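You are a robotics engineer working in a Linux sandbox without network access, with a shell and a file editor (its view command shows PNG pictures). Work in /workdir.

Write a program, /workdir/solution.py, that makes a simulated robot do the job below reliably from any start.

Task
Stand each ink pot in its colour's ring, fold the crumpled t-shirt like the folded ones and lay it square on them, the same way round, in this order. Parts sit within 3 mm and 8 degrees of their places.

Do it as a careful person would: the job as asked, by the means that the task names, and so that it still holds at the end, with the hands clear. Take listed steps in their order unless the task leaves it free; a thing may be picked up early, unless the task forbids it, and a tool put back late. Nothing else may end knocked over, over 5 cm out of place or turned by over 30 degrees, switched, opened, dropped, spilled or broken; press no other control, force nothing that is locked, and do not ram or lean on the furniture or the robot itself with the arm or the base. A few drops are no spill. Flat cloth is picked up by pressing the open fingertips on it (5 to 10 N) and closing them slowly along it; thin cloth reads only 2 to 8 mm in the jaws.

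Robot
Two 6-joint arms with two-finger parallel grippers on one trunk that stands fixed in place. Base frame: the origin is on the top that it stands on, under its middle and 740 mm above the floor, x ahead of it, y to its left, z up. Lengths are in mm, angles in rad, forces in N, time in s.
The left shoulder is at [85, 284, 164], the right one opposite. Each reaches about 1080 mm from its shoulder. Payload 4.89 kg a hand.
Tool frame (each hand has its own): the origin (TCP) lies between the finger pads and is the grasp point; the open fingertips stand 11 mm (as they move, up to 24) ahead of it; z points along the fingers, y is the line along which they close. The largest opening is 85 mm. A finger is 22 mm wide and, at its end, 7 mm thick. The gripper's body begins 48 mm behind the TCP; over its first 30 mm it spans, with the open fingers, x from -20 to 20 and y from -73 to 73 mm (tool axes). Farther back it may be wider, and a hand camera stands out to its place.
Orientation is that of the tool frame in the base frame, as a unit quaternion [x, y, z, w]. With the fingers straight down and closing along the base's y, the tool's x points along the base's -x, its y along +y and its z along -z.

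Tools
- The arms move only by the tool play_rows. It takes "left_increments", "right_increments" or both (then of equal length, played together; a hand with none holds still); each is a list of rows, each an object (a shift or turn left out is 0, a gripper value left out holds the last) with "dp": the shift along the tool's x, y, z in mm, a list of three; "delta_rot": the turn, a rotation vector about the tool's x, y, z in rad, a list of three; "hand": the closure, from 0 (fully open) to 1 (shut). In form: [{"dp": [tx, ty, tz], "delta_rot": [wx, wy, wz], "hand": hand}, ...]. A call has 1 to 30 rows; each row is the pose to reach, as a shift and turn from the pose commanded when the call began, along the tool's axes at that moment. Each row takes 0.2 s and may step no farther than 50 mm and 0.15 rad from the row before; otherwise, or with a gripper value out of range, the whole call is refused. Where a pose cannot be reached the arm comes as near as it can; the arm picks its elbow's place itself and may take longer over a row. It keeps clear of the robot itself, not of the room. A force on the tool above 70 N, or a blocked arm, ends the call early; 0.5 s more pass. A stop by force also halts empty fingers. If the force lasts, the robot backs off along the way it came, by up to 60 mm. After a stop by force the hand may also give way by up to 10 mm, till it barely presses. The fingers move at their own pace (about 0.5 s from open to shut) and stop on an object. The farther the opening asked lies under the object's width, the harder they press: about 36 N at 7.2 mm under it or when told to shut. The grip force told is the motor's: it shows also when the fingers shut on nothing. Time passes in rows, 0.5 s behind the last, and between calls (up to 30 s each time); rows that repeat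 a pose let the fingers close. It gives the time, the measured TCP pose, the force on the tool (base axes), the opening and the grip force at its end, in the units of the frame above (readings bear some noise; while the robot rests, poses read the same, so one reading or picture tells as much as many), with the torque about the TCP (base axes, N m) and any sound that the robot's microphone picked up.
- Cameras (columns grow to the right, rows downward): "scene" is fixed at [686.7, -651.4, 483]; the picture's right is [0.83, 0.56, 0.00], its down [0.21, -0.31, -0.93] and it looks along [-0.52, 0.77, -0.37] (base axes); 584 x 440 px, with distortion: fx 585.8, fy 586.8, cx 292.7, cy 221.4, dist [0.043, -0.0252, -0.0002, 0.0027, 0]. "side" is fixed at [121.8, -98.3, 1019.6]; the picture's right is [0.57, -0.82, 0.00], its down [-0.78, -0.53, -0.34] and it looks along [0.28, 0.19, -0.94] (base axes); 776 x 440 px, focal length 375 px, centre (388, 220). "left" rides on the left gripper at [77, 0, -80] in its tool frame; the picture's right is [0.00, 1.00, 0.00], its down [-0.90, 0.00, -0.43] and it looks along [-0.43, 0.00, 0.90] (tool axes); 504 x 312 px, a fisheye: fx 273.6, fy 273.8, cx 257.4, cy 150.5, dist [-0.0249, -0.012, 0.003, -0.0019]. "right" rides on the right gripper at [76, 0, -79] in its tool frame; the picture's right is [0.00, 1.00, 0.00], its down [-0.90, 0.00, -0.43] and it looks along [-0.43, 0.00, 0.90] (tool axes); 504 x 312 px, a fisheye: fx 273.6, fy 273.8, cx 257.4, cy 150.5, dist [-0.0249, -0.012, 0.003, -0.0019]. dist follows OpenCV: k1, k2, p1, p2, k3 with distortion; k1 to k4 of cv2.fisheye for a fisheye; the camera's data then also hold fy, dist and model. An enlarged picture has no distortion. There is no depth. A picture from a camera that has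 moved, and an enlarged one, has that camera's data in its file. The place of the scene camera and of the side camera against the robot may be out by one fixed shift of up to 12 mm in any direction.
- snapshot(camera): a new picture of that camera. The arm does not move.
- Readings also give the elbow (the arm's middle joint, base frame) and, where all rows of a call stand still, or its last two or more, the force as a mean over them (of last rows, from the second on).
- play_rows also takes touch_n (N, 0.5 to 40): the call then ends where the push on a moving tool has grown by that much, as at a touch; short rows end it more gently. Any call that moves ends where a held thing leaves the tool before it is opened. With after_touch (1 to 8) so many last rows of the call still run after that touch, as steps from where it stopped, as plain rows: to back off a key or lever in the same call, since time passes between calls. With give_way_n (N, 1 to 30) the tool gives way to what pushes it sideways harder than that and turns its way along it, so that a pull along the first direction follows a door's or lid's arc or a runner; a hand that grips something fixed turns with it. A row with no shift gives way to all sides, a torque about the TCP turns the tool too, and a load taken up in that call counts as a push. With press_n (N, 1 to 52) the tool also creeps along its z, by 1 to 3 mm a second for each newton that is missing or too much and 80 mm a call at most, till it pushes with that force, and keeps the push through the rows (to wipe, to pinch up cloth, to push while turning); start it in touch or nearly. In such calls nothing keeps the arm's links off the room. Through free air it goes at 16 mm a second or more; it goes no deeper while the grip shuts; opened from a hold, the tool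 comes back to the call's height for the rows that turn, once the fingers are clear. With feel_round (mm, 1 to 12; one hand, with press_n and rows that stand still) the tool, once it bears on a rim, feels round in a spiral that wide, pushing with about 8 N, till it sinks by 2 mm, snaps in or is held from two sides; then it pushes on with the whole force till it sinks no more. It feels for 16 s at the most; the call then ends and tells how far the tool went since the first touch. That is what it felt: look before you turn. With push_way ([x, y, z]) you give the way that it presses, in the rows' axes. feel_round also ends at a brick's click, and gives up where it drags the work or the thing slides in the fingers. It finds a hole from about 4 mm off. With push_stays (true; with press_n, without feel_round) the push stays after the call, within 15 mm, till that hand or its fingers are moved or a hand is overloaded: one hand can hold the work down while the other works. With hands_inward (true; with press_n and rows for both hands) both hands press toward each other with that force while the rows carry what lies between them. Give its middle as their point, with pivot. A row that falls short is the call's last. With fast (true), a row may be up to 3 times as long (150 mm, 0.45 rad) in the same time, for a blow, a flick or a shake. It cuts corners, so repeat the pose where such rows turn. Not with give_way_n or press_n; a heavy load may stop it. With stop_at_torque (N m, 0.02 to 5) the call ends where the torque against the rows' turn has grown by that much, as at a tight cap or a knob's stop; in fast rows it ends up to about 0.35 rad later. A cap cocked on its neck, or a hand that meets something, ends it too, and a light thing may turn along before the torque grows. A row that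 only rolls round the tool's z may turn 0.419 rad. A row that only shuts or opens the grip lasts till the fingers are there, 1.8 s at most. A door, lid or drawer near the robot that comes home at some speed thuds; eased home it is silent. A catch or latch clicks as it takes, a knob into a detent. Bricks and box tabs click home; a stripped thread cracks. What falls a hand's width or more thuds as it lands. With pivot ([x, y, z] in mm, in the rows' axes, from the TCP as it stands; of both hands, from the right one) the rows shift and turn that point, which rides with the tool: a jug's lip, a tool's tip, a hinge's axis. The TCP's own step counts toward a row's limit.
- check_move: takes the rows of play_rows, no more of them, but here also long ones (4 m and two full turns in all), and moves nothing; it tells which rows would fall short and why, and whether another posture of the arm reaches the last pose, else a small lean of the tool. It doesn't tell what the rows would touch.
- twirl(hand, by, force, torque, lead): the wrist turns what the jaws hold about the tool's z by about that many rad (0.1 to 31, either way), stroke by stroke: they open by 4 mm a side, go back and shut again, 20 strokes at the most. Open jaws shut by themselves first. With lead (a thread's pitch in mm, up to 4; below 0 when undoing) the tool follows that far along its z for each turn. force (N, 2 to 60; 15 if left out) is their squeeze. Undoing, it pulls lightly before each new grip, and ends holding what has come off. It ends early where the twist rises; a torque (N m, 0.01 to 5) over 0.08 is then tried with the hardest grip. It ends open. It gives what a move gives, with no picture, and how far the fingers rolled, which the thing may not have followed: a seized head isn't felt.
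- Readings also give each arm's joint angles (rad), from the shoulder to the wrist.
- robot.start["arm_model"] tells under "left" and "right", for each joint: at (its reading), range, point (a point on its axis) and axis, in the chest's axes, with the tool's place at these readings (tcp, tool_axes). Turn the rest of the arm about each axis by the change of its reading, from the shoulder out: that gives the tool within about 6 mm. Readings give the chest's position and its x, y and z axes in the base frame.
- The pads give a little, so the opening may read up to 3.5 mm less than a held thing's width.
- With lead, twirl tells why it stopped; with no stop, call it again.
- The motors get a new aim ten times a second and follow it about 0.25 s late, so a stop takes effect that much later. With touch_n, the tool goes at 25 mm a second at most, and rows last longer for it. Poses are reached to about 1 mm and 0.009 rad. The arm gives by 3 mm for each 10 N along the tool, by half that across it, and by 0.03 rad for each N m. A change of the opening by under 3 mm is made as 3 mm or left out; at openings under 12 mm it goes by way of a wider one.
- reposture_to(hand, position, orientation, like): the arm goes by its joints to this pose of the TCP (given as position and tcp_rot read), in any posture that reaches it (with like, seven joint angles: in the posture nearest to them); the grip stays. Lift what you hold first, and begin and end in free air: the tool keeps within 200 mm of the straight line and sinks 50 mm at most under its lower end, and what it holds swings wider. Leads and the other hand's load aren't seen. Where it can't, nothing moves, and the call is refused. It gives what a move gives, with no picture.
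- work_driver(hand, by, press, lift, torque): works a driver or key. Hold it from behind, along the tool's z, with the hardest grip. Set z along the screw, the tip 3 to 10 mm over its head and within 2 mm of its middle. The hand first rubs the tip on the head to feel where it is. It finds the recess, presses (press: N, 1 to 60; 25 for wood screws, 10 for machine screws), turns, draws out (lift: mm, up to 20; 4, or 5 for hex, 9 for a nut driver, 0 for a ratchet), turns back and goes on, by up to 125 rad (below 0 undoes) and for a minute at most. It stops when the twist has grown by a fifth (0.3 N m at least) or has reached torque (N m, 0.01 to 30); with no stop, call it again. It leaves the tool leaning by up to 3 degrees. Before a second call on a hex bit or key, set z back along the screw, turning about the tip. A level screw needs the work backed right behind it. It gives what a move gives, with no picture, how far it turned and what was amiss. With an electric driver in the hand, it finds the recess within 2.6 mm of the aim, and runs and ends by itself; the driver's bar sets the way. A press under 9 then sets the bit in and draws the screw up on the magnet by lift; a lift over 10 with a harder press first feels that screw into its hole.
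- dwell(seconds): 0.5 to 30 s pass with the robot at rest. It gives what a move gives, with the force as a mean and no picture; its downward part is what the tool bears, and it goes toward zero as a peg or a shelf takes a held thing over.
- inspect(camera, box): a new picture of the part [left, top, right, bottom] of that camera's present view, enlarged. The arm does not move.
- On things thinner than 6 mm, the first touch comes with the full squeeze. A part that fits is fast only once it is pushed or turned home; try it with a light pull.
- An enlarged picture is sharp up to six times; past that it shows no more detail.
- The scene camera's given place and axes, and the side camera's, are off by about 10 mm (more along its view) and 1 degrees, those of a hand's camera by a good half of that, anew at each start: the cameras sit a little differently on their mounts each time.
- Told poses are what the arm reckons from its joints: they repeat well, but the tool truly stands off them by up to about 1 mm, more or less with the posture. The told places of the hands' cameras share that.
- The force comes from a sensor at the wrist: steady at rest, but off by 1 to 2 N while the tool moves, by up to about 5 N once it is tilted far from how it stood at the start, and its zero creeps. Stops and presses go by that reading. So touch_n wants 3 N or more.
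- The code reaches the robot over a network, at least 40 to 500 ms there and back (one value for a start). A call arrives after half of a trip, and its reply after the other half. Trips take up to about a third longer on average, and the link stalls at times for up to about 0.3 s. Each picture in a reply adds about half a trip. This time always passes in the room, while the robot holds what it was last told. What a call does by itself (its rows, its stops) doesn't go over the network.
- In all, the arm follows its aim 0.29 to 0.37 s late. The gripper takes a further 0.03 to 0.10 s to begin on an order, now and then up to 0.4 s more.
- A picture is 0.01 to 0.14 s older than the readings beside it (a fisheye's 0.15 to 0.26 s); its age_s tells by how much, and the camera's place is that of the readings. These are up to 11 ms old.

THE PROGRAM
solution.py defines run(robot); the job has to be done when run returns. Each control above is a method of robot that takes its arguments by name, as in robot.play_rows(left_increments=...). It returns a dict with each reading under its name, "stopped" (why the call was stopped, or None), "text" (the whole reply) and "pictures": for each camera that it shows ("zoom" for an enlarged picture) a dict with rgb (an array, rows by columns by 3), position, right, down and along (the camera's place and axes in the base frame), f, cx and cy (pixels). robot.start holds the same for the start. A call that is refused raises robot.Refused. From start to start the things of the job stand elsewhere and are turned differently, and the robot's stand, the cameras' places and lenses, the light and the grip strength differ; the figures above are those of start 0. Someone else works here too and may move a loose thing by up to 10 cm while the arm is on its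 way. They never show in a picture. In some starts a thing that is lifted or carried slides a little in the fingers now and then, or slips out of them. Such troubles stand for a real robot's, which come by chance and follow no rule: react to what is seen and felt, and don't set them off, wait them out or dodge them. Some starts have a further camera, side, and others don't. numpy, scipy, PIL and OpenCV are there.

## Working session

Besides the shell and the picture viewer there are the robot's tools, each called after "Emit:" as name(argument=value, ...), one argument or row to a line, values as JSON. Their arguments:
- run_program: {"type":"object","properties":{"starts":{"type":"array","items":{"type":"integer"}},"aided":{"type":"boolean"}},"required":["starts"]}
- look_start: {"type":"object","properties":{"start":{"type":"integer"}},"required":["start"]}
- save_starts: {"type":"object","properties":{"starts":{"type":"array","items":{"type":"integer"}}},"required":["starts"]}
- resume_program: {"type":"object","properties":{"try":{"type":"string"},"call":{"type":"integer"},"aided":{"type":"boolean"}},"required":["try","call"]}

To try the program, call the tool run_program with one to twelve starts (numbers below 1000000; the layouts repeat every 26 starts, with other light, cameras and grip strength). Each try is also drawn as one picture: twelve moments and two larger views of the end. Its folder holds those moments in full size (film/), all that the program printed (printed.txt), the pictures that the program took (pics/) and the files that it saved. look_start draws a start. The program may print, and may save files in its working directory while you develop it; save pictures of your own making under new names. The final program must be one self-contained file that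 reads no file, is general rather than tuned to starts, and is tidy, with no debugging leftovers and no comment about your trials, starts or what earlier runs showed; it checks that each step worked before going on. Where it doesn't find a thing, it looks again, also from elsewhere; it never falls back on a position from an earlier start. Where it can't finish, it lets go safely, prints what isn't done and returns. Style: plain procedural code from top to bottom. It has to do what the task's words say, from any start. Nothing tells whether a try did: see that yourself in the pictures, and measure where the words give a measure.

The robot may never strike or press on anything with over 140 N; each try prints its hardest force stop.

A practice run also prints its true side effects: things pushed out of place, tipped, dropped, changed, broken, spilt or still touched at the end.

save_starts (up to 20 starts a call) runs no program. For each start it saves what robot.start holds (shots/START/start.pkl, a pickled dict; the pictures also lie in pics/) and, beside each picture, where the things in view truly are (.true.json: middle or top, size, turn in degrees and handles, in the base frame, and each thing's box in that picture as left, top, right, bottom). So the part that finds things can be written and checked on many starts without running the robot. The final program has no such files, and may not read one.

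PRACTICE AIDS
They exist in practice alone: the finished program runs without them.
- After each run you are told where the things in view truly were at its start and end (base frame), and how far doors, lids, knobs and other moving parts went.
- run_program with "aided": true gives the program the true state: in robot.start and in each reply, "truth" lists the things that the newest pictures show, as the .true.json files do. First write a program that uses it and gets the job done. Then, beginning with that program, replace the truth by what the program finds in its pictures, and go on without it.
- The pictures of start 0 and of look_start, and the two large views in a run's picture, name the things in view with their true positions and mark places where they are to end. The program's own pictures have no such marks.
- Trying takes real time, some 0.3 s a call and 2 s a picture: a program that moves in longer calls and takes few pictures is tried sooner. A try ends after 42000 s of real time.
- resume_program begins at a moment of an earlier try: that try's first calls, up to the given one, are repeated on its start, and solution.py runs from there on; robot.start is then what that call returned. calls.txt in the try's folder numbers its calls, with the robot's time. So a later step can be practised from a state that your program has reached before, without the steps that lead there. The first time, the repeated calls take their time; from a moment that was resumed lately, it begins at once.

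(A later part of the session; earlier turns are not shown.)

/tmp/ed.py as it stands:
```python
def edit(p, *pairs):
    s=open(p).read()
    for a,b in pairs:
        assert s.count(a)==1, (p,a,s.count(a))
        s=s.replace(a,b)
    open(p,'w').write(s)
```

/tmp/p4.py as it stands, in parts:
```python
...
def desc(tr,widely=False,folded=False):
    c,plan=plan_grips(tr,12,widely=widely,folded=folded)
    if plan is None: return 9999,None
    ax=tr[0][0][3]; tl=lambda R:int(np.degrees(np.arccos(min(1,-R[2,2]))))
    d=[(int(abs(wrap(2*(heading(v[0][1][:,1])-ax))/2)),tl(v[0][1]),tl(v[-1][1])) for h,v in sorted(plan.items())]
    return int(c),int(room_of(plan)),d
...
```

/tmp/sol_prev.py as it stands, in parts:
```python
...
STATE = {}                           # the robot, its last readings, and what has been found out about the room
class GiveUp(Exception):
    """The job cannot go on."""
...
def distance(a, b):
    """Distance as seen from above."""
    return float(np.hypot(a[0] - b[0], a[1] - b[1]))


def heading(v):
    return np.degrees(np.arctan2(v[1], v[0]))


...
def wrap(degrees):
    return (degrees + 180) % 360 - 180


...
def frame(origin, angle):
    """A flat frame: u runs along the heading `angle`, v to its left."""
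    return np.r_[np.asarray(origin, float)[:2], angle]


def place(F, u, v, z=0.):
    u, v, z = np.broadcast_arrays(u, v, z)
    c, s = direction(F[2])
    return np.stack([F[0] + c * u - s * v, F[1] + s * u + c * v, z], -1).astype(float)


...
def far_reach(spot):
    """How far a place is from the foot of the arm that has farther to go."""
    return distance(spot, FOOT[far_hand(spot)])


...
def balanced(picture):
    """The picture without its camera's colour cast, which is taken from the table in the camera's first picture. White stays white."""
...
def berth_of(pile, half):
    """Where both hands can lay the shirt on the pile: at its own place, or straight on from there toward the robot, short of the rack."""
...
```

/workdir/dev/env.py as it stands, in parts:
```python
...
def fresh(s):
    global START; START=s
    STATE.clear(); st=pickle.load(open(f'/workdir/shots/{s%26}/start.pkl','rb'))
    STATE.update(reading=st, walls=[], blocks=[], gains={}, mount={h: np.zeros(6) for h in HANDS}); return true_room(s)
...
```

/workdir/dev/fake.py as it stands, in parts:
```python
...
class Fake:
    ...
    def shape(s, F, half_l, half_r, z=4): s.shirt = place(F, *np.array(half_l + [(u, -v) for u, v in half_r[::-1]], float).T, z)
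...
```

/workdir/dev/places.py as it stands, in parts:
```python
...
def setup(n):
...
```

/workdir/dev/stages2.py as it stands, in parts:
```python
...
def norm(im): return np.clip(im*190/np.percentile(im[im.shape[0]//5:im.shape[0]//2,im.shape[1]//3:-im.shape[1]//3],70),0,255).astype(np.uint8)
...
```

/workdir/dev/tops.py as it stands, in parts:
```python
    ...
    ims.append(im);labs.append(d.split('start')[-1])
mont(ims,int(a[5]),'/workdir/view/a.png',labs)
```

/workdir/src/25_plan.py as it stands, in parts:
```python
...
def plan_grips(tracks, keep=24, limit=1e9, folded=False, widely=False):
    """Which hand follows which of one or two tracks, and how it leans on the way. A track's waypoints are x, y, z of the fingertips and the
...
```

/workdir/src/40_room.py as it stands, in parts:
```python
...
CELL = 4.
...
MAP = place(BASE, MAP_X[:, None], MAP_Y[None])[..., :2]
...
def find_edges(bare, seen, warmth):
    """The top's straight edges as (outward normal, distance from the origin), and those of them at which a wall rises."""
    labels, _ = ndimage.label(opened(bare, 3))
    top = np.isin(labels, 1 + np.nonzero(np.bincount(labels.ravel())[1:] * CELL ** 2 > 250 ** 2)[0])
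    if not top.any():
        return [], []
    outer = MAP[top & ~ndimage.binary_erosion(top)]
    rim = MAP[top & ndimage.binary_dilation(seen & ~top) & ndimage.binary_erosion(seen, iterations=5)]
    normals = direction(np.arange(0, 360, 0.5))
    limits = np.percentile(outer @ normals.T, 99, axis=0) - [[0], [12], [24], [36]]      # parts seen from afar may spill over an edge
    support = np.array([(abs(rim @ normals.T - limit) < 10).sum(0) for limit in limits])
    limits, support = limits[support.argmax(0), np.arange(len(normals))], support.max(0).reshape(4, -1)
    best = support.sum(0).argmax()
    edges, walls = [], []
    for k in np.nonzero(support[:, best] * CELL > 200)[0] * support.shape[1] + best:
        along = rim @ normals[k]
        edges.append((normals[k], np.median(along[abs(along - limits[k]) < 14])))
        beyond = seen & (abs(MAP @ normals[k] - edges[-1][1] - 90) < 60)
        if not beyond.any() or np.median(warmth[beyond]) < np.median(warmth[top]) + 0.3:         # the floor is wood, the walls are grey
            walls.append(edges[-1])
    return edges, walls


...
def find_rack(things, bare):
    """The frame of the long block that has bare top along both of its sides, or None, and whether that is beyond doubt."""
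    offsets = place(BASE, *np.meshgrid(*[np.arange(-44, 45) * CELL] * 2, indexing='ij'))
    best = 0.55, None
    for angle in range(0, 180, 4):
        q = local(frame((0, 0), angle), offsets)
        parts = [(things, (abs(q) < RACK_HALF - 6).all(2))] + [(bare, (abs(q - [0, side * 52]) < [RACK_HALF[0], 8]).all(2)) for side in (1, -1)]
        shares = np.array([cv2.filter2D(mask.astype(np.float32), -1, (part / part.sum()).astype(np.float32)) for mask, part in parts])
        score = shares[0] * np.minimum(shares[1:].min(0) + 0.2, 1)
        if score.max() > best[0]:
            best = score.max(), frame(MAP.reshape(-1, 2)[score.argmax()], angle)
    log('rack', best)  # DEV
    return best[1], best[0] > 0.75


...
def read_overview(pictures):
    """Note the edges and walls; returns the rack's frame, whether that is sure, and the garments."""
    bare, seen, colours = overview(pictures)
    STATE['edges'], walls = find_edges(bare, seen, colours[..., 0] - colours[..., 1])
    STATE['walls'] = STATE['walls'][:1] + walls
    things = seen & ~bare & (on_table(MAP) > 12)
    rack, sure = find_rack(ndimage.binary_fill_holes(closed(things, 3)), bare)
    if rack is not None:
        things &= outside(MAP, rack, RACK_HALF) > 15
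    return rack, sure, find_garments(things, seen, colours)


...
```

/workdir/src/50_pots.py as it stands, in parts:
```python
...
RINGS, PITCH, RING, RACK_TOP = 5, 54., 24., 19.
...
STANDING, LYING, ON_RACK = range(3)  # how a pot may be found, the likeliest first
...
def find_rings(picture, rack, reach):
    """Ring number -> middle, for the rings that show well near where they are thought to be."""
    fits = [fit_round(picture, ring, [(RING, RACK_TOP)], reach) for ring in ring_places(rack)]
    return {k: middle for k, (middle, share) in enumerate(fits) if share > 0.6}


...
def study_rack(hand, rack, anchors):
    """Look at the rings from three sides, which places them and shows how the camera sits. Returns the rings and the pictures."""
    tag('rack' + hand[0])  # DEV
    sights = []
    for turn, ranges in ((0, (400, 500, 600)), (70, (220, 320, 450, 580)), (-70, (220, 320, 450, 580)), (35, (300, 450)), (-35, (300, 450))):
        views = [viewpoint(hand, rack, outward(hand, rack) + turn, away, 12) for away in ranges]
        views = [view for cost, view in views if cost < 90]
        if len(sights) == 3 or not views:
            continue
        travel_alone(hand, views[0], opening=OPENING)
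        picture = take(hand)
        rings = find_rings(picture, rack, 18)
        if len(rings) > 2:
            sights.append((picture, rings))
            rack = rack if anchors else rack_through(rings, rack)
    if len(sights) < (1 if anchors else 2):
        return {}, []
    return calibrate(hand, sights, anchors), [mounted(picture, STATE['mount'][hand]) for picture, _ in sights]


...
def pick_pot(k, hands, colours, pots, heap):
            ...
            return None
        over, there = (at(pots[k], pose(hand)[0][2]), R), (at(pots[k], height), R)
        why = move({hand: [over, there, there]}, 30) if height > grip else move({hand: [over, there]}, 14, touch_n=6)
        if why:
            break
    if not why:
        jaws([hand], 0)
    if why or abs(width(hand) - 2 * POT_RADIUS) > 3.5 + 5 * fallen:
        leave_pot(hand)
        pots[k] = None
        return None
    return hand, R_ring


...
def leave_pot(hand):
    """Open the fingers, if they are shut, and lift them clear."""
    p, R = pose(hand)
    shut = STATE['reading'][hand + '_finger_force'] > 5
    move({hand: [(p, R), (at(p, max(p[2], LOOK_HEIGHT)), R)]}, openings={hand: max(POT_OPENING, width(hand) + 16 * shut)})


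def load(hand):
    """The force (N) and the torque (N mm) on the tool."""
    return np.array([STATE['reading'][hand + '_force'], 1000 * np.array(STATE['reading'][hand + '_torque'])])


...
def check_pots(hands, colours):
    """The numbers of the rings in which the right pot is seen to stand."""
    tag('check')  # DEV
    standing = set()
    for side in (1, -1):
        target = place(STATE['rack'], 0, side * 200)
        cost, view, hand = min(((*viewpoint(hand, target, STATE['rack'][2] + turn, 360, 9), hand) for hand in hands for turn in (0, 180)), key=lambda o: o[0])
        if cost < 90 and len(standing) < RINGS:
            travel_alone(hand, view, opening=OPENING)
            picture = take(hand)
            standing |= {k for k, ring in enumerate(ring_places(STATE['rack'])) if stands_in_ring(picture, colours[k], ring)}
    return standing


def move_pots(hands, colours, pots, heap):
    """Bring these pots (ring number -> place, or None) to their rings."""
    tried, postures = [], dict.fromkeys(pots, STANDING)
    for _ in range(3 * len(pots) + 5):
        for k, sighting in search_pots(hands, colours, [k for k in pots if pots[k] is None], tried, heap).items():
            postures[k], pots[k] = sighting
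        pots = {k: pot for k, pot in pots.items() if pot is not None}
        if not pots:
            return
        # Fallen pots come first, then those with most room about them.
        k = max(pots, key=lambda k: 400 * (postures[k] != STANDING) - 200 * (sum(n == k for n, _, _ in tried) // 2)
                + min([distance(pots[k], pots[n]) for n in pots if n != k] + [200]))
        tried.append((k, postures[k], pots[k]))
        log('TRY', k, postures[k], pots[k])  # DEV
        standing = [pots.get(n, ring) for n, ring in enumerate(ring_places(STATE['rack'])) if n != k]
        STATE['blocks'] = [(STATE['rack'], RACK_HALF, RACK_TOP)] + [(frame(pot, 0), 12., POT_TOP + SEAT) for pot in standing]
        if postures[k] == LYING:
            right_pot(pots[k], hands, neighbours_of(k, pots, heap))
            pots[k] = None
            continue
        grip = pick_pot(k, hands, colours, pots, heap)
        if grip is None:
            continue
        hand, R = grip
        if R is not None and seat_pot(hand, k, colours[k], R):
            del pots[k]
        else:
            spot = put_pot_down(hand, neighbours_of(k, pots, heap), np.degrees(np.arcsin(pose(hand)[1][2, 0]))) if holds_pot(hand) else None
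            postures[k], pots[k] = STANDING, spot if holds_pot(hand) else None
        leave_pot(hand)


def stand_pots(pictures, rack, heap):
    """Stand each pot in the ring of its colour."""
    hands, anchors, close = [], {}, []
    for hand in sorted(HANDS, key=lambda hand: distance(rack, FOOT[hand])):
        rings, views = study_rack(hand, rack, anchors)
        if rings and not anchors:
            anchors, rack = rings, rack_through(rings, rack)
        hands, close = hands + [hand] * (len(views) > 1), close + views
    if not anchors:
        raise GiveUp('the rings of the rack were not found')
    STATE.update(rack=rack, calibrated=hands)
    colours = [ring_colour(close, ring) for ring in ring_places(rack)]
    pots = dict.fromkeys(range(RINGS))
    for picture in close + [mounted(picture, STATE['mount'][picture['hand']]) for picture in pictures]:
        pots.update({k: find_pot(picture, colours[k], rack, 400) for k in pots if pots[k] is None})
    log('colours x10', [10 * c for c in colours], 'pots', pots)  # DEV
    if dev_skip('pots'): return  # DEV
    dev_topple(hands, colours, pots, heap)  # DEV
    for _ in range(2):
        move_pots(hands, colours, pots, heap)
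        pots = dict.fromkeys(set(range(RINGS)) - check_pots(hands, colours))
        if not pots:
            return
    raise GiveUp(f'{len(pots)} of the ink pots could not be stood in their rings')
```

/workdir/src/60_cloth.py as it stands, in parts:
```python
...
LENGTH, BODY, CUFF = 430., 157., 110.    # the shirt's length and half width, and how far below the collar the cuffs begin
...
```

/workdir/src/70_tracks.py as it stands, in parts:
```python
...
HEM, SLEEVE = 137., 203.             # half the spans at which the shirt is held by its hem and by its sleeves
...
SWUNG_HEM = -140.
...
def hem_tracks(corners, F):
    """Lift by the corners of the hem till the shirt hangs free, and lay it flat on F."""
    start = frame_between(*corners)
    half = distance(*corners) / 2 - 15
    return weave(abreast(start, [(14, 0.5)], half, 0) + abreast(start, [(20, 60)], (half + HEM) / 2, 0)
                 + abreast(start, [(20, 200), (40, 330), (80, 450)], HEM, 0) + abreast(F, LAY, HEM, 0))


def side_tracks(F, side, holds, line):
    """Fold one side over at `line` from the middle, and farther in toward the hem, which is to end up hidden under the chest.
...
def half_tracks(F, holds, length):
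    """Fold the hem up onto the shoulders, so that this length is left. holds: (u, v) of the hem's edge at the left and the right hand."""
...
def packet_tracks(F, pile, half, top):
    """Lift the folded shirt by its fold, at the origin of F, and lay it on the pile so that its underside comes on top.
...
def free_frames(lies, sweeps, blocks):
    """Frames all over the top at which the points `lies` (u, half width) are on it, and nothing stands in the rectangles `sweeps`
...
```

```bash
cd /workdir && for s in 340 349 359 360 338; do echo == $s; grep -B3 -A2 TEXT runs/050_start$s/log.txt | cut -c1-250 | grep -v round; done; cat /tmp/p4.py; grep -h TEXT runs/050_start349/log.txt | cut -c200-700
```

```text
== 340
== 349
  #190 t=518.9 real=1856 rows=14  l:[808, 490, 98] e=1 F=[-0.5, -0.5, -0.6]  w=85.1 r:[428, -729, 260] e=0 F=[-1.0, -0.7, -1.4]  w=60.5  
  #191 t=523.0 real=1858 rows=6 {'touch_n': 5} l:[808, 491, 17] e=0 F=[0.0, -0.9, -0.4] [0.14, 0.0, 0.06] w=85.1  
  #192 t=528.7 real=1900 rows=24  l:[998, 698, 27] e=10 F=[-7.6, -6.7, 14.2]  w=86.5  
  TEXT time_s: 528.7 | left_position: [998.0, 697.6, 27.3] | left_tcp_rot: [-0.376, 0.875, 0.12, 0.279] | left_force: [-7.6, -6.7, 14.2] | left_torque: [0.23, -0.05, 0.08] | left_width: 86.5 | left_finger_force: 1.6 | lef ... 02, -0.003] | right_forc
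  #193 t=530.6 real=1906 rows=5  l:[984, 686, 107] e=11 F=[-0.4, -1.0, -0.6]  w=85.1  
  TEXT time_s: 530.6 | left_position: [984.5, 685.5, 107.0] | left_tcp_rot: [-0.375, 0.877, 0.117, 0.277] | left_force: [-0.4, -1.0, -0.6] | left_torque: [0.17, -0.05, 0.03] | left_width: 85.1 | left_finger_force: 0.1 | l ... 42, 0.94, -0.003, -0.003
   travel room 52.8
  #194 t=534.1 real=1908 rows=13  l:[937, 776, 283] e=0 F=[0.7, 0.2, 0.8]  w=85.1 r:[428, -729, 260] e=0 F=[-0.3, -0.1, -1.2]  w=60.5  
== 359
== 360
  #52 t=119.3 real=144 rows=1  r:[272, -14, 42] e=0 F=[-0.1, -0.5, -0.1]  w=32.0  
   travel room 46.3
  #53 t=122.4 real=147 rows=12  l:[476, 660, 260] e=0 F=[0.0, -0.7, 0.6]  w=48.8 r:[253, -153, 133] e=14 F=[-0.3, -0.4, -0.4]  w=0.0 stopped in row 12 (right hand): the held thing left the tool; the commanded pose 
  TEXT time_s: 122.4 | left_position: [475.7, 660.1, 259.9] | left_tcp_rot: [-0.26, 0.966, -0.001, 0.0] | left_force: [0.0, -0.7, 0.6] | left_torque: [0.11, 0.0, 0.01] | left_width: 48.8 | left_finger_force: 0.1 | left_jo ... 0.0, 2.238, 1.768, 1.536
  #54 t=124.1 real=149 rows=2  r:[253, -153, 133] e=0 F=[-0.5, -0.3, -0.5]  w=48.4  
   travel room 49.2
--
  #88 t=192.3 real=241 rows=1  r:[290, 50, 42] e=0 F=[-0.6, -0.2, 0.6]  w=31.6  
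   travel room 41.2
  #89 t=195.3 real=249 rows=24  l:[476, 660, 260] e=1 F=[0.2, -0.4, 0.3]  w=48.8 r:[344, -34, 121] e=149 F=[-0.4, 0.6, 0.0]  w=0.0 stopped in row 12 (right hand): the held thing left the tool; the commanded pose 
  TEXT time_s: 195.3 | left_position: [476.0, 660.4, 259.8] | left_tcp_rot: [-0.258, 0.966, 0.0, -0.001] | left_force: [0.2, -0.4, 0.3] | left_torque: [0.06, 0.02, 0.0] | left_width: 48.8 | left_finger_force: 0.1 | left_j ... .0, 2.087, 2.178, 1.569,
  #90 t=197.0 real=251 rows=2  r:[344, -34, 125] e=0 F=[-0.6, 0.1, -0.7]  w=48.4  
   travel room 56.1
== 338
  #33 t=83.0 real=101 rows=1  r:[258, -75, 42] e=0 F=[-0.1, 1.3, 1.0]  w=31.7  
   travel room 56.6
  #34 t=85.2 real=103 rows=12  l:[476, 660, 260] e=0 F=[0.3, 0.3, -0.3]  w=85.1 r:[308, -93, 119] e=149 F=[-0.1, 0.4, 1.1]  w=0.0 stopped in row 6 (right hand): the held thing left the tool; the commanded pose  
  TEXT time_s: 85.2 | left_position: [475.6, 659.6, 260.1] | left_tcp_rot: [-0.257, 0.966, -0.003, 0.0] | left_force: [0.3, 0.3, -0.3] | left_torque: [-0.04, 0.05, 0.0] | left_width: 85.1 | left_finger_force: 0.1 | left_j ...  0.0, 2.262, 2.187, 1.56
  #35 t=87.2 real=104 rows=2  r:[308, -93, 125] e=0 F=[-0.2, 0.7, 0.6]  w=48.4  
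   travel room 73.7
__name__='x'; exec(open('/workdir/dev/places.py').read()); os.environ['QUIET']='1'
def desc(tr,widely=False,folded=False):
    c,plan=plan_grips(tr,12,widely=widely,folded=folded)
    if plan is None: return 9999,None
    ax=tr[0][0][3]; tl=lambda R:int(np.degrees(np.arccos(min(1,-R[2,2]))))
    d=[(int(abs(wrap(2*(heading(v[0][1][:,1])-ax))/2)),tl(v[0][1]),tl(v[-1][1])) for h,v in sorted(plan.items())]
    return int(c),int(room_of(plan)),d
if sys.argv[0].endswith('p4.py'):
  for n,f in ((2,(280,5,-70)),(2,(295,20,-70)),(12,(325,65,-70)),(12,(340,65,-40))):
    pinches,home,half=setup(n); berth=berth_of(home,half); STATE['blocks']=[STATE['blocks'][0],(berth,half,42.)]
    F=np.array(f,float); Fc=frame(place(F,215,0),F[2]); print(n,f)
    print('  both',desc(side_tracks(Fc,-1,[(-406,160),(-110,198)],91),True))
    for u in (-380,-350,-320): print('  both',u,desc(side_tracks(Fc,-1,[(u,160),(-110,198)],91),True))
    for u,e in ((-406,160),(-380,160),(-110,198)):
        tr=side_tracks(Fc,-1,[(u,e)],91); idle=rest_pose('left')[0]
        tr[1]=[np.r_[at(idle,IDLE_HEIGHT),outward('left',idle)+90]]*len(tr[0]); print('  right alone',u,desc(tr))
    tr=half_tracks(Fc,[(-432,0),(-432,-1)],222); tr[1]=[np.r_[at(idle,IDLE_HEIGHT),outward('left',idle)+90]]*len(tr[0]); print('  half alone',desc(tr))
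inger_force: 1.6 | lef ... 02, -0.003] | right_force: [-0.1, -0.6, -1.1] | right_torque: [0.09, -0.01, 0.0] | right_width: 60.5 | right_finger_force: 0.0 | right_joint angles: [-0.977, -0.047, 0.0, 1.841, 1.791, 1.578, -0.279] | right_elbow: [54.1, -399.0, 588.9] | left joints allow a turn about the tool's z of: [3.316, -2.618] | chest position: [0.0, 0.0, 163.9] | chest axes: [[1.0, 0.0, 0.0005], [0.0, 1.0, 0.0004], [-0.0005, -0.0004, 1.0]]
_finger_force: 0.1 | l ... 42, 0.94, -0.003, -0.003] | right_force: [-0.5, -0.5, -0.6] | right_torque: [0.09, -0.07, 0.0] | right_width: 60.5 | right_finger_force: 0.0 | right_joint angles: [-0.977, -0.047, 0.0, 1.841, 1.791, 1.578, -0.279] | right_elbow: [54.1, -399.0, 588.9] | left joints allow a turn about the tool's z of: [3.316, -2.618] | chest position: [0.1, 0.0, 163.9] | chest axes: [[1.0, 0.0, 0.0], [0.0, 1.0, 0.0], [0.0, 0.0, 1.0]]
```

```bash
cd /workdir && cat > /tmp/e1.py <<'E'
exec(open('/tmp/ed.py').read())
edit('/workdir/src/40_room.py',
("""    top = np.isin(labels, 1 + np.nonzero(np.bincount(labels.ravel())[1:] * CELL ** 2 > 250 ** 2)[0])
""","""    near = labels[np.linalg.norm(MAP, axis=2) < 600]                   # a far wall may pass for green too
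    top = np.isin(labels, 1 + np.nonzero(np.bincount(near, minlength=1)[1:] * CELL ** 2 > 200 ** 2)[0])
"""),
("    return best[1], best[0] > 0.75","    return best[1], best[0] > 0.85"),
("""    STATE['edges'], walls = find_edges(bare, seen, colours[..., 0] - colours[..., 1])
    STATE['walls'] = STATE['walls'][:1] + walls
""","""    edges, walls = find_edges(bare, seen, colours[..., 0] - colours[..., 1])

    def unmatched(earlier):
        return [edge for edge in earlier if all(edge[0] @ normal < 0.7 for normal, _ in edges)]

    STATE.update(edges=edges + unmatched(STATE['edges']), walls=STATE['walls'][:1] + walls + unmatched(STATE['walls'][1:]))
"""))
edit('/workdir/src/50_pots.py',
("""        rings = find_rings(picture, rack, 18)
        if len(rings) > 2:
            sights.append((picture, rings))
""","""        rings = find_rings(picture, rack, 18)
        for shifted in [] if anchors else [frame(place(rack, count * PITCH, 0), rack[2]) for count in (1, -1, 2, -2)]:
            # A pot in line with the rack may have passed for its end.
            if len(rings) < RINGS and len(find_rings(picture, shifted, 18)) > max(len(rings), 3):
                rack, rings, sights = shifted, find_rings(picture, shifted, 18), []
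        if len(rings) > 2:
            sights.append((picture, rings))
"""),
("""    for side in (1, -1):
        target = place(STATE['rack'], 0, side * 200)
""","""    for u, side in ((0, 1), (0, -1), (110, 1), (-110, 1), (110, -1), (-110, -1)):
        target = place(STATE['rack'], u, side * 200)
"""),
('''    """Bring these pots (ring number -> place, or None) to their rings."""
    tried, postures = [], dict.fromkeys(pots, STANDING)
''','''    """Bring these pots (ring number -> place, or None) to their rings. Returns the numbers of those that were felt to go in."""
    tried, postures, seated = [], dict.fromkeys(pots, STANDING), set()
'''),
("""        if not pots:
            return
        # Fallen""","""        if not pots:
            break
        # Fallen"""),
("""            del pots[k]
""","""            seated.add(k)
            del pots[k]
"""),
("""        leave_pot(hand)


def stand_pots""","""        leave_pot(hand)
    return seated


def stand_pots"""),
("""    for _ in range(2):
        move_pots(hands, colours, pots, heap)
""","""    seated = set()
    for _ in range(2):
        seated |= move_pots(hands, colours, pots, heap)
"""),
("""    raise GiveUp(f'{len(pots)} of the ink pots could not be stood in their rings')
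""","""    if set(pots) - seated:
        raise GiveUp(f'{len(set(pots) - seated)} of the ink pots could not be stood in their rings')
    print(f'{len(pots)} of the ink pots were felt to go into their rings, but cannot be made out there.')
"""))
E
python3 /tmp/e1.py
cat > /tmp/s6.py <<'E'
import os; os.environ['QUIET']='1'
exec(open('/workdir/dev/env.py').read())
LOG=[]
def log(*a): LOG.append(a)
for d in sorted(glob.glob('/workdir/runs/0[45]*/my'))[::-1]:
    fs=sorted(glob.glob(d+'/*survey*.pkl'))
    if len(fs)<2: continue
    s=int(d.split('start')[1].split('/')[0].split('_')[0]); T=fresh(s); STATE['edges']=[]; STATE['walls']=STATE['walls'][:1]
    P=[balanced(pickle.load(open(f,'rb'))[0]) for f in fs]; out=[]
    for n in range(2,len(P)+1):
        LOG.clear(); rack,sure,g=read_overview(P[:n]); R=[a for a in LOG if a[0]=='rack'][0][1]
        out.append((round(float(R[0]),2),None if rack is None else int(distance(rack,place(T,377,-175)))))
    print(d.split('/')[-2],s%26,out,[(int(round(wrap(heading(n)-T[2]))),int(dd-n@T[:2]),'W' if any(n is w[0] for w in STATE['walls']) else 'f') for n,dd in STATE['edges']],len(g),flush=True)
E
OMP_NUM_THREADS=1 timeout 560 python3 /tmp/s6.py
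```

```text
050_start360 22 [(0.97, 7)] [(0, 580, 'f'), (90, 836, 'W')] 2
050_start359 21 [(0.55, None), (0.55, None), (0.55, None), (0.81, 6)] [(90, 832, 'W'), (-180, 228, 'W'), (0, 571, 'f')] 2
050_start352 14 [(0.55, None), (0.55, None), (0.55, None), (0.73, 6), (0.99, 10)] [(90, 814, 'W'), (-180, 223, 'W'), (0, 577, 'f')] 2
050_start350 12 [(0.79, 91), (0.79, 94), (0.79, 94)] [(90, 811, 'W'), (-180, 233, 'W'), (0, 568, 'f')] 2
050_start349 11 [(0.55, None), (0.55, None), (0.55, None), (0.98, 12)] [(91, 828, 'W'), (-179, 227, 'W'), (1, 576, 'f')] 2
050_start340 2 [(0.64, 237), (0.98, 8), (0.98, 8), (0.98, 8)] [(90, 826, 'W'), (-180, 223, 'W'), (0, 577, 'f')] 2
050_start339 1 [(1.0, 24), (1.0, 24), (1.0, 24)] [(90, 826, 'W'), (-180, 220, 'W'), (0, 579, 'f')] 2
050_start338 0 [(0.92, 13), (0.92, 13)] [(0, 574, 'f'), (90, 821, 'W')] 2
049_start333 21 [(0.55, None), (0.55, None), (0.55, None), (0.87, 9)] [(90, 813, 'W'), (-180, 238, 'W'), (0, 571, 'f')] 2
049_start328 16 [(0.67, 74), (1.0, 2), (1.0, 2)] [(-180, 223, 'W'), (0, 579, 'f')] 2
049_start327 15 [(0.55, None), (0.55, None), (0.55, None), (0.78, 6)] [(90, 818, 'W'), (-180, 228, 'W'), (0, 575, 'f')] 2
049_start324 12 [(0.61, 96), (0.89, 12), (0.89, 12), (0.89, 12)] [(90, 819, 'W'), (-180, 234, 'W'), (0, 574, 'f')] 2
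049_start314 2 [(0.65, 230), (0.96, 11), (0.96, 11), (0.96, 11)] [(90, 815, 'W'), (-180, 231, 'W'), (0, 571, 'f')] 2
049_start313 1 [(0.8, 6), (0.8, 6), (0.8, 6)] [(92, 809, 'W'), (-178, 203, 'W'), (2, 589, 'f')] 2
047_start54 2 [(0.62, 237), (0.81, 15), (0.81, 15), (0.81, 15)] [(90, 821, 'W'), (-180, 220, 'W'), (0, 579, 'f')] 2
047_start53 1 [(0.72, 9), (0.75, 12), (0.75, 12), (0.75, 12)] [(90, 829, 'W'), (-180, 233, 'W'), (0, 577, 'f')] 2
047_start40 14 [(0.67, 80), (1.0, 9), (1.0, 9)] [(90, 822, 'W'), (-180, 228, 'W'), (0, 567, 'f')] 2
047_start38 12 [(0.63, 97), (0.76, 19), (0.76, 19), (0.76, 19)] [(90, 805, 'W'), (-180, 220, 'W'), (0, 577, 'f')] 2
047_start28 2 [(0.62, 236), (0.96, 10), (0.96, 10), (0.96, 10)] [(90, 826, 'W'), (-180, 223, 'W'), (0, 574, 'f')] 2
047_start27 1 [(0.96, 1), (0.96, 1), (0.96, 1)] [(90, 825, 'W'), (-180, 240, 'W'), (0, 577, 'f')] 2
045_start40 14 [(0.66, 91), (1.0, 9), (1.0, 9), (1.0, 9)] [(90, 822, 'W'), (-180, 228, 'W'), (0, 568, 'f')] 2
045_start38 12 [(0.65, 97), (0.75, 19), (0.68, 14), (0.68, 14), (0.68, 14)] [(90, 805, 'W'), (-180, 220, 'W'), (0, 577, 'f')] 2
045_start291 5 [(1.0, 18)] [(0, 566, 'f'), (90, 818, 'W')] 2
045_start28 2 [(0.61, 236), (0.96, 10), (0.96, 10), (0.96, 10)] [(90, 829, 'W'), (-180, 226, 'W'), (0, 574, 'f')] 2
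045_start27 1 [(0.96, 1), (0.96, 1), (0.96, 1)] [(90, 823, 'W'), (-180, 237, 'W'), (0, 580, 'f')] 2
045_start262 2 [(0.64, 233), (0.94, 4), (0.94, 4), (0.94, 4)] [(90, 813, 'W'), (-180, 231, 'W'), (0, 566, 'f')] 2
040_start258 24 [(0.93, 3)] [(0, 566, 'f'), (90, 822, 'W')] 2
040_start239 5 [(0.92, 7)] [(0, 578, 'f'), (90, 842, 'W')] 2
040_start237 3 [(0.86, 7)] [(0, 571, 'f'), (90, 823, 'W')] 2
040_start232 24 [(1.0, 11)] [(0, 574, 'f'), (90, 807, 'W')] 2
040_start213 5 [(0.87, 11)] [(0, 574, 'f'), (90, 830, 'W')] 2
040_start211 3 [(1.0, 13)] [(90, 843, 'W'), (-90, 801, 'W'), (0, 573, 'f')] 2
040_start207 25 [(0.87, 11)] [(0, 566, 'f'), (90, 830, 'W')] 2
040_start206 24 [(0.66, 7)] [(0, 570, 'f'), (90, 818, 'W')] 2
040_start187 5 [(0.87, 5)] [(0, 567, 'f'), (90, 811, 'W')] 2
040_start186 4 [(0.78, 5), (0.78, 5)] [(0, 564, 'f'), (90, 824, 'W')] 2
040_start185 3 [(1.0, 15)] [(0, 566, 'f'), (90, 826, 'W')] 2
040_start182 0 [(0.88, 4), (0.89, 4), (0.89, 4), (0.89, 4)] [(0, 576, 'f'), (90, 824, 'W')] 2
```

```bash
cd /workdir && cat > /tmp/s7.py <<'E'
import os; os.environ['QUIET']='1'
exec(open('/workdir/dev/env.py').read())
fresh(350); rack=np.array([504.,316,136])
for f in sorted(glob.glob('/workdir/runs/050_start350/my/*rackl.pkl')):
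    p=balanced(pickle.load(open(f,'rb'))[0]); t=time.time()
    print([len(find_rings(p,frame(place(rack,c*PITCH,0),rack[2]),18)) for c in (0,1,-1,2,-2)],time.time()-t)
E
OMP_NUM_THREADS=1 python3 /tmp/s7.py; cat dev/places.py
```

```text
[3, 2, 4, 1, 5] 0.37033820152282715
[3, 2, 4, 1, 5] 0.39795398712158203
[3, 2, 3, 1, 3] 0.33527588844299316
exec(open('/workdir/dev/env.py').read())
import json, multiprocessing as mp, io, contextlib
def setup(n):
    T=fresh(n); U,V=direction(T[2]),direction(T[2]+90)
    STATE['edges']=[(U,U@place(T,571,0)[:2]),(V,V@place(T,0,828)[:2]),(-U,-U@place(T,-235,0)[:2])]
    pile=frame(place(T,362,615),T[2]+181); half=np.array([109.,91]); STATE['rack']=frame(place(T,377,-175),T[2])
    STATE['blocks']=[(STATE['rack'],RACK_HALF,54.),(pile,half,42.)]
    TT={}
    for f in glob.glob(f'/workdir/shots/{n}/pics/*.true.json'):
        for t in json.load(open(f))['things']: TT[t['name']]=t
    t=TT['crumpled cream t-shirt']; oc=np.array(t['own_corners'])
    out=place(frame(t['centre'],heading(oc[3]-oc[2])),*np.load('/workdir/dev/heap.npy').T)[:,:2]
    STATE['reading']=dict(STATE['reading'])
    for h in HANDS: p,R=rest_pose(h); STATE['reading'][h+'_position']=p; STATE['reading'][h+'_tcp_rot']=Rotation.from_matrix(R).as_quat()
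    out=np.vstack([np.linspace(a,b,4)[:-1] for a,b in zip(out,np.roll(out,-1,0))]) if len(out)<200 else out
    return find_sleeves(out),pile,half
def rooms(tracks):
    c,plan=plan_grips(tracks)
    if plan is None: return None
    return int(c),int(room_of(plan))
def one(n):
    os.environ['QUIET']='1'; t0=time.time(); pinches,pile,half=setup(n)
    try: swung,flat=choose_places(pinches,pile,half,42.)
    except GiveUp as e: return n,'GIVEUP'
    t1=time.time()-t0; hem=[place(swung,SWUNG_HEM,s*152)[:2] for s in (1,-1)]; holds=[(20-215,152),(110,192)]
    return n,fmt(swung),fmt(flat),[rooms(t) for t in (sleeve_tracks(pinches,swung),hem_tracks(hem,flat),side_tracks(flat,1,holds,91),side_tracks(flat,-1,holds,91),half_tracks(flat,-215,0),packet_tracks(flat,pile,half,42.))],int(t1)
if __name__=='__main__':
    with mp.Pool(2) as pool:
        for r in pool.imap(one,list(map(int,sys.argv[1:]))): print(*r,flush=True)
```

```bash
cd /workdir && cat > /tmp/p6.py <<'E'
exec(open('/tmp/p4.py').read())
def scan(name,frames,tracks,step=45,ang=20,top=14,**kw):
    fs=[F for c,F in frames if (F[0]-100)%step==0 and (F[1]+400)%step==0 and F[2]%ang==0 and far_reach(F)<1150]; t0=time.time(); R=[]
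    for F in fs:
        c,plan=plan_grips(tracks(F),12,400,**kw)
        if plan is not None: R.append((c,F))
    R.sort(key=lambda r:r[0]); print(name,len(fs),'frames',len(R),'under 400',int(time.time()-t0),'s')
    shown=[]
    for c,F in R:
        if all(distance(F,G)+2.5*abs(wrap(F[2]-G[2]))>80 for G in shown) and len(shown)<top: shown.append(F); print('    ',F,desc(tracks(F),**kw),flush=True)
if sys.argv[0].endswith('p6.py'):
  for n in (11,12):
    pinches,home,half=setup(n); berth=berth_of(home,half); STATE['blocks']=[STATE['blocks'][0],(berth,half,42.)]
    print(n,'rack',STATE['rack'])
    fr=free_frames([(-215, half[1]), (175, half[1]), (200, 50)], [(-215, 230, half[1])], STATE['blocks'])
    scan('half',fr,lambda F:half_tracks(frame(place(F,215,0),F[2]),[(-432,66),(-432,-66)],218),30,20)
E
OMP_NUM_THREADS=1 timeout 570 python3 /tmp/p6.py
```

```text
11 rack [532. 211. -45.]
half 1094 frames 33 under 400 98 s
     [370. 110. 120.] (84, 26, [(0, 31, 24), (0, 0, 29)])
     [340.  80. 140.] (124, 27, [(0, 20, 42), (0, 9, 31)])
     [310.  50. 120.] (186, 22, [(0, 45, 35), (0, 0, 31)])
     [340.  20.   0.] (243, 24, [(65, 45, 10), (0, 0, 9)])
     [340.  80. 100.] (255, 19, [(20, 45, 19), (0, 0, 35)])
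     [280.  20. 140.] (284, 24, [(0, 31, 52), (0, 0, 31)])
     [340.  50. -40.] (287, 17, [(0, 45, 32), (0, 9, 0)])
     [310.  50. 160.] (321, 26, [(20, 20, 52), (0, 10, 30)])
     [310. 170. -80.] (396, 12, [(0, 45, 35), (0, 19, 14)])
12 rack [567. 246. -45.]
half 1324 frames 59 under 400 127 s
     [400. 140. 120.] (70, 26, [(0, 19, 24), (0, 9, 29)])
     [430. 170. 140.] (83, 25, [(0, 9, 31), (0, 20, 35)])
     [370. 110. 140.] (92, 27, [(0, 20, 35), (0, 9, 31)])
     [340.  80. 120.] (154, 22, [(0, 31, 35), (0, 0, 31)])
     [340. 230. 100.] (174, 24, [(0, 31, 35), (0, 20, 31)])
     [370. 110. 100.] (178, 24, [(20, 45, 20), (0, 0, 31)])
     [370.  50.   0.] (188, 31, [(65, 45, 9), (0, 0, 9)])
     [310.  50. 140.] (190, 26, [(20, 31, 42), (0, 0, 31)])
     [340. 260. -80.] (230, 21, [(0, 45, 24), (20, 20, 15)])
     [340.  50. -60.] (254, 23, [(20, 45, 35), (0, 20, 0)])
     [340.  80. 160.] (267, 26, [(20, 9, 52), (0, 20, 17)])
     [370. 140. -20.] (273, 20, [(45, 45, 9), (0, 20, 17)])
     [280.  20. 120.] (273, 21, [(20, 45, 35), (0, 0, 31)])
     [310.  20. -40.] (312, 18, [(20, 45, 35), (0, 9, 0)])
```

```bash
cd /workdir && cat > /tmp/p7.py <<'E'
exec(open('/tmp/p6.py').read())
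for n in (11,):
    pinches,home,half=setup(n); berth=berth_of(home,half); STATE['blocks']=[STATE['blocks'][0],(berth,half,42.)]
    end=215; holds = [(20 - LENGTH / 2, BODY - 5), (LENGTH / 2 - CUFF, BODY + 35)]
    full=free_frames([(-end, BODY + 10), (end - 90, SLEEVE - 12), (end, 70)], [(-end - 15, end + 55, BODY + 20), (30, end + 30, SLEEVE + 15)], STATE['blocks'])
    loose=free_frames([(-end, BODY -10), (end - 90, SLEEVE - 20), (end-20, 60)], [(-end , end + 10, BODY + 10), (30, end , SLEEVE + 5)], STATE['blocks'])
    print(len(full),sorted({int(F[2]) for c,F in full})); print(len(loose),sorted({int(F[2]) for c,F in loose}))
    hem_of=lambda F,u:[place(F, u, side * (HEM + 15))[:2] for side in (1, -1)]
    scan('side+',loose,lambda F:side_tracks(F,1,holds,91),30,10,8)
    scan('side-',loose,lambda F:side_tracks(F,-1,holds,91),30,10,8)
    scan('lay',loose,lambda F:hem_tracks(hem_of(F,SWUNG_HEM),F),30,10,10)
    fr=free_frames([(0, half[1]), (175, half[1]), (200, 50)], [(0, 230, half[1])], STATE['blocks'])
    for F in ([370,110,120],[340,80,140],[340,80,100],[340,50,-40],[340,20,0]): print(F,desc(packet_tracks(np.array(F,float),berth,half,42.),folded=True))
E
OMP_NUM_THREADS=1 timeout 570 python3 /tmp/p7.py
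```

```text
159 [-150, -140, -90, -80, -70, -60, -50, -40, 40, 50, 80, 90, 100, 130, 150]
534 [-170, -160, -150, -140, -130, -100, -90, -80, -70, -60, -50, -40, -20, -10, 30, 40, 50, 60, 70, 80, 90, 100, 110, 120, 130, 140, 150]
side+ 143 frames 74 under 400 6 s
     [250. -40. -80.] (21, 29, [(0, 0, 30), (0, 0, 0)])
     [280.  20. -70.] (32, 29, [(0, 20, 31), (0, 0, 0)])
     [250. 140. -80.] (47, 28, [(0, 20, 35), (0, 0, 0)])
     [ 370.  560. -150.] (48, 26, [(0, 0, 0), (0, 9, 31)])
     [ 340.  590. -130.] (57, 26, [(0, 0, 15), (0, 0, 29)])
     [310.  50. -50.] (77, 26, [(0, 31, 35), (0, 9, 0)])
     [340. -10.  50.] (78, 27, [(0, 45, 20), (0, 20, 20)])
     [280. 110. -60.] (107, 30, [(0, 31, 42), (0, 9, 0)])
side- 143 frames 57 under 400 7 s
     [430. 590.  70.] (15, 28, [(0, 0, 15), (0, 0, 0)])
     [370. 590.  80.] (20, 31, [(0, 0, 29), (0, 0, 15)])
     [250.  20.  90.] (20, 30, [(0, 9, 31), (0, 0, 0)])
     [280.  20.  60.] (33, 28, [(0, 20, 20), (0, 0, 20)])
     [220.  80. 100.] (34, 28, [(0, 0, 31), (0, 0, 0)])
     [340. 560. 100.] (36, 32, [(0, 20, 35), (0, 9, 9)])
     [400. 590.  40.] (50, 26, [(0, 0, 9), (0, 9, 31)])
     [340. -10.  50.] (51, 28, [(0, 31, 20), (0, 0, 20)])
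lay 143 frames 30 under 400 37 s
     [340.  50. -50.] (102, 25, [(0, 9, 24), (0, 9, 30)])
     [310.  20. -70.] (175, 24, [(0, 10, 10), (0, 20, 31)])
     [280.  80. -60.] (305, 28, [(0, 20, 29), (20, 45, 42)])
     [310.  50. 130.] (379, 27, [(20, 20, 24), (0, 0, 10)])
[370, 110, 120] (6230, -58, [(0, 0, 0), (0, 20, 42)])
[340, 80, 140] (6545, -48, [(0, 45, 15), (20, 20, 35)])
[340, 80, 100] (1104, 5, [(0, 9, 0), (0, 20, 20)])
[340, 50, -40] (44, 30, [(0, 20, 0), (0, 9, 20)])
[340, 20, 0] (49, 31, [(0, 20, 0), (0, 9, 20)])
```

```bash
cd /workdir && cat > /tmp/p8.py <<'E'
exec(open('/tmp/p6.py').read())
for n in (11,12):
    pinches,home,half=setup(n); berth=berth_of(home,half); STATE['blocks']=[STATE['blocks'][0],(berth,half,42.)]
    end=215; holds = [(20 - LENGTH / 2, BODY - 5), (LENGTH / 2 - CUFF, BODY + 35)]
    # +v side folded: footprint from v=-195 to v=91, centred on v=-52
    fr=free_frames([(-end, 115), (end - 90, 135), (end-20, 60)], [(-end , end + 10, 125), (30, end , 150)], STATE['blocks'])
    fr=[(c,F) for c,F in fr if -110<=F[2]<=40]
    scan('side- (frame is 50 toward -v)',fr,lambda F:side_tracks(frame(place(F,0,50),F[2]),-1,holds,91),30,10,12)
E
OMP_NUM_THREADS=1 timeout 570 python3 /tmp/p8.py
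```

```text
side- (frame is 50 toward -v) 354 frames 87 under 400 20 s
     [490. 590.  40.] (33, 27, [(0, 0, 0), (0, 0, 29)])
     [430. 530.  40.] (55, 27, [(0, 0, 29), (0, 9, 31)])
     [310.  20.  40.] (55, 28, [(0, 31, 20), (0, 20, 9)])
     [ 310.   20. -110.] (58, 30, [(0, 45, 17), (0, 0, 0)])
     [ 280.  -40. -100.] (156, 29, [(45, 45, 20), (0, 20, 9)])
     [250. -40.  40.] (159, 23, [(0, 45, 31), (0, 31, 31)])
     [310. -40.  30.] (177, 24, [(20, 45, 24), (0, 31, 20)])
     [370. 560.  30.] (216, 23, [(0, 20, 31), (20, 31, 35)])
     [ 220.  -70. -110.] (243, 21, [(45, 45, 31), (0, 20, 17)])
     [310. 140. -70.] (258, 18, [(20, 45, 35), (0, 0, 0)])
     [370.  80. -60.] (303, 14, [(20, 31, 31), (0, 0, 0)])
     [280.  50. -90.] (330, 16, [(45, 45, 24), (0, 0, 0)])
side- (frame is 50 toward -v) 535 frames 218 under 400 32 s
     [340.  80.  40.] (12, 30, [(0, 20, 9), (0, 0, 0)])
     [280. 140.  40.] (16, 30, [(0, 9, 17), (0, 0, 15)])
     [490. 590.  40.] (33, 27, [(0, 0, 0), (0, 0, 29)])
     [400.  20.  40.] (35, 26, [(0, 20, 9), (0, 0, 0)])
     [ 340.   50. -110.] (48, 30, [(0, 31, 9), (0, 0, 0)])
     [430. 530.  40.] (55, 27, [(0, 0, 29), (0, 9, 31)])
     [280.  80.  30.] (56, 27, [(0, 31, 9), (0, 9, 20)])
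     [340.  20.  30.] (76, 24, [(0, 31, 17), (0, 9, 9)])
     [ 280.  -40. -110.] (98, 30, [(20, 45, 9), (0, 10, 10)])
     [220. 200.  40.] (105, 24, [(0, 0, 31), (0, 20, 24)])
     [340. -40.  40.] (111, 23, [(0, 31, 24), (0, 20, 20)])
     [370. 170. -60.] (118, 28, [(20, 45, 35), (0, 0, 0)])
```

```bash
cd /workdir && python3 - <<'E'
import glob,cv2,numpy as np
rows=[]
for s in (340,349,359):
    fs=sorted(glob.glob(f'/workdir/runs/050_start{s}/my/*_side_o.jpg'))
    fs=[f.replace('_o.jpg','.png') for f in fs]; fs=[f for f in fs if cv2.imread(f).shape[:2]!=(312,504)][-3:]
    ims=[cv2.imread(f) for f in fs]; print([i.shape for i in ims])
    rows.append(np.hstack([cv2.resize(i[int(.17*i.shape[0]):int(.8*i.shape[0]),int(.1*i.shape[1]):int(.92*i.shape[1])],(600,460),interpolation=cv2.INTER_AREA) for i in ims]))
cv2.imwrite('/workdir/view/a.png',np.vstack(rows))
E
```

```text
[(504, 504, 3), (504, 504, 3), (504, 504, 3)]
[(504, 504, 3), (504, 504, 3), (504, 504, 3)]
[(504, 504, 3), (504, 504, 3), (504, 504, 3)]
```

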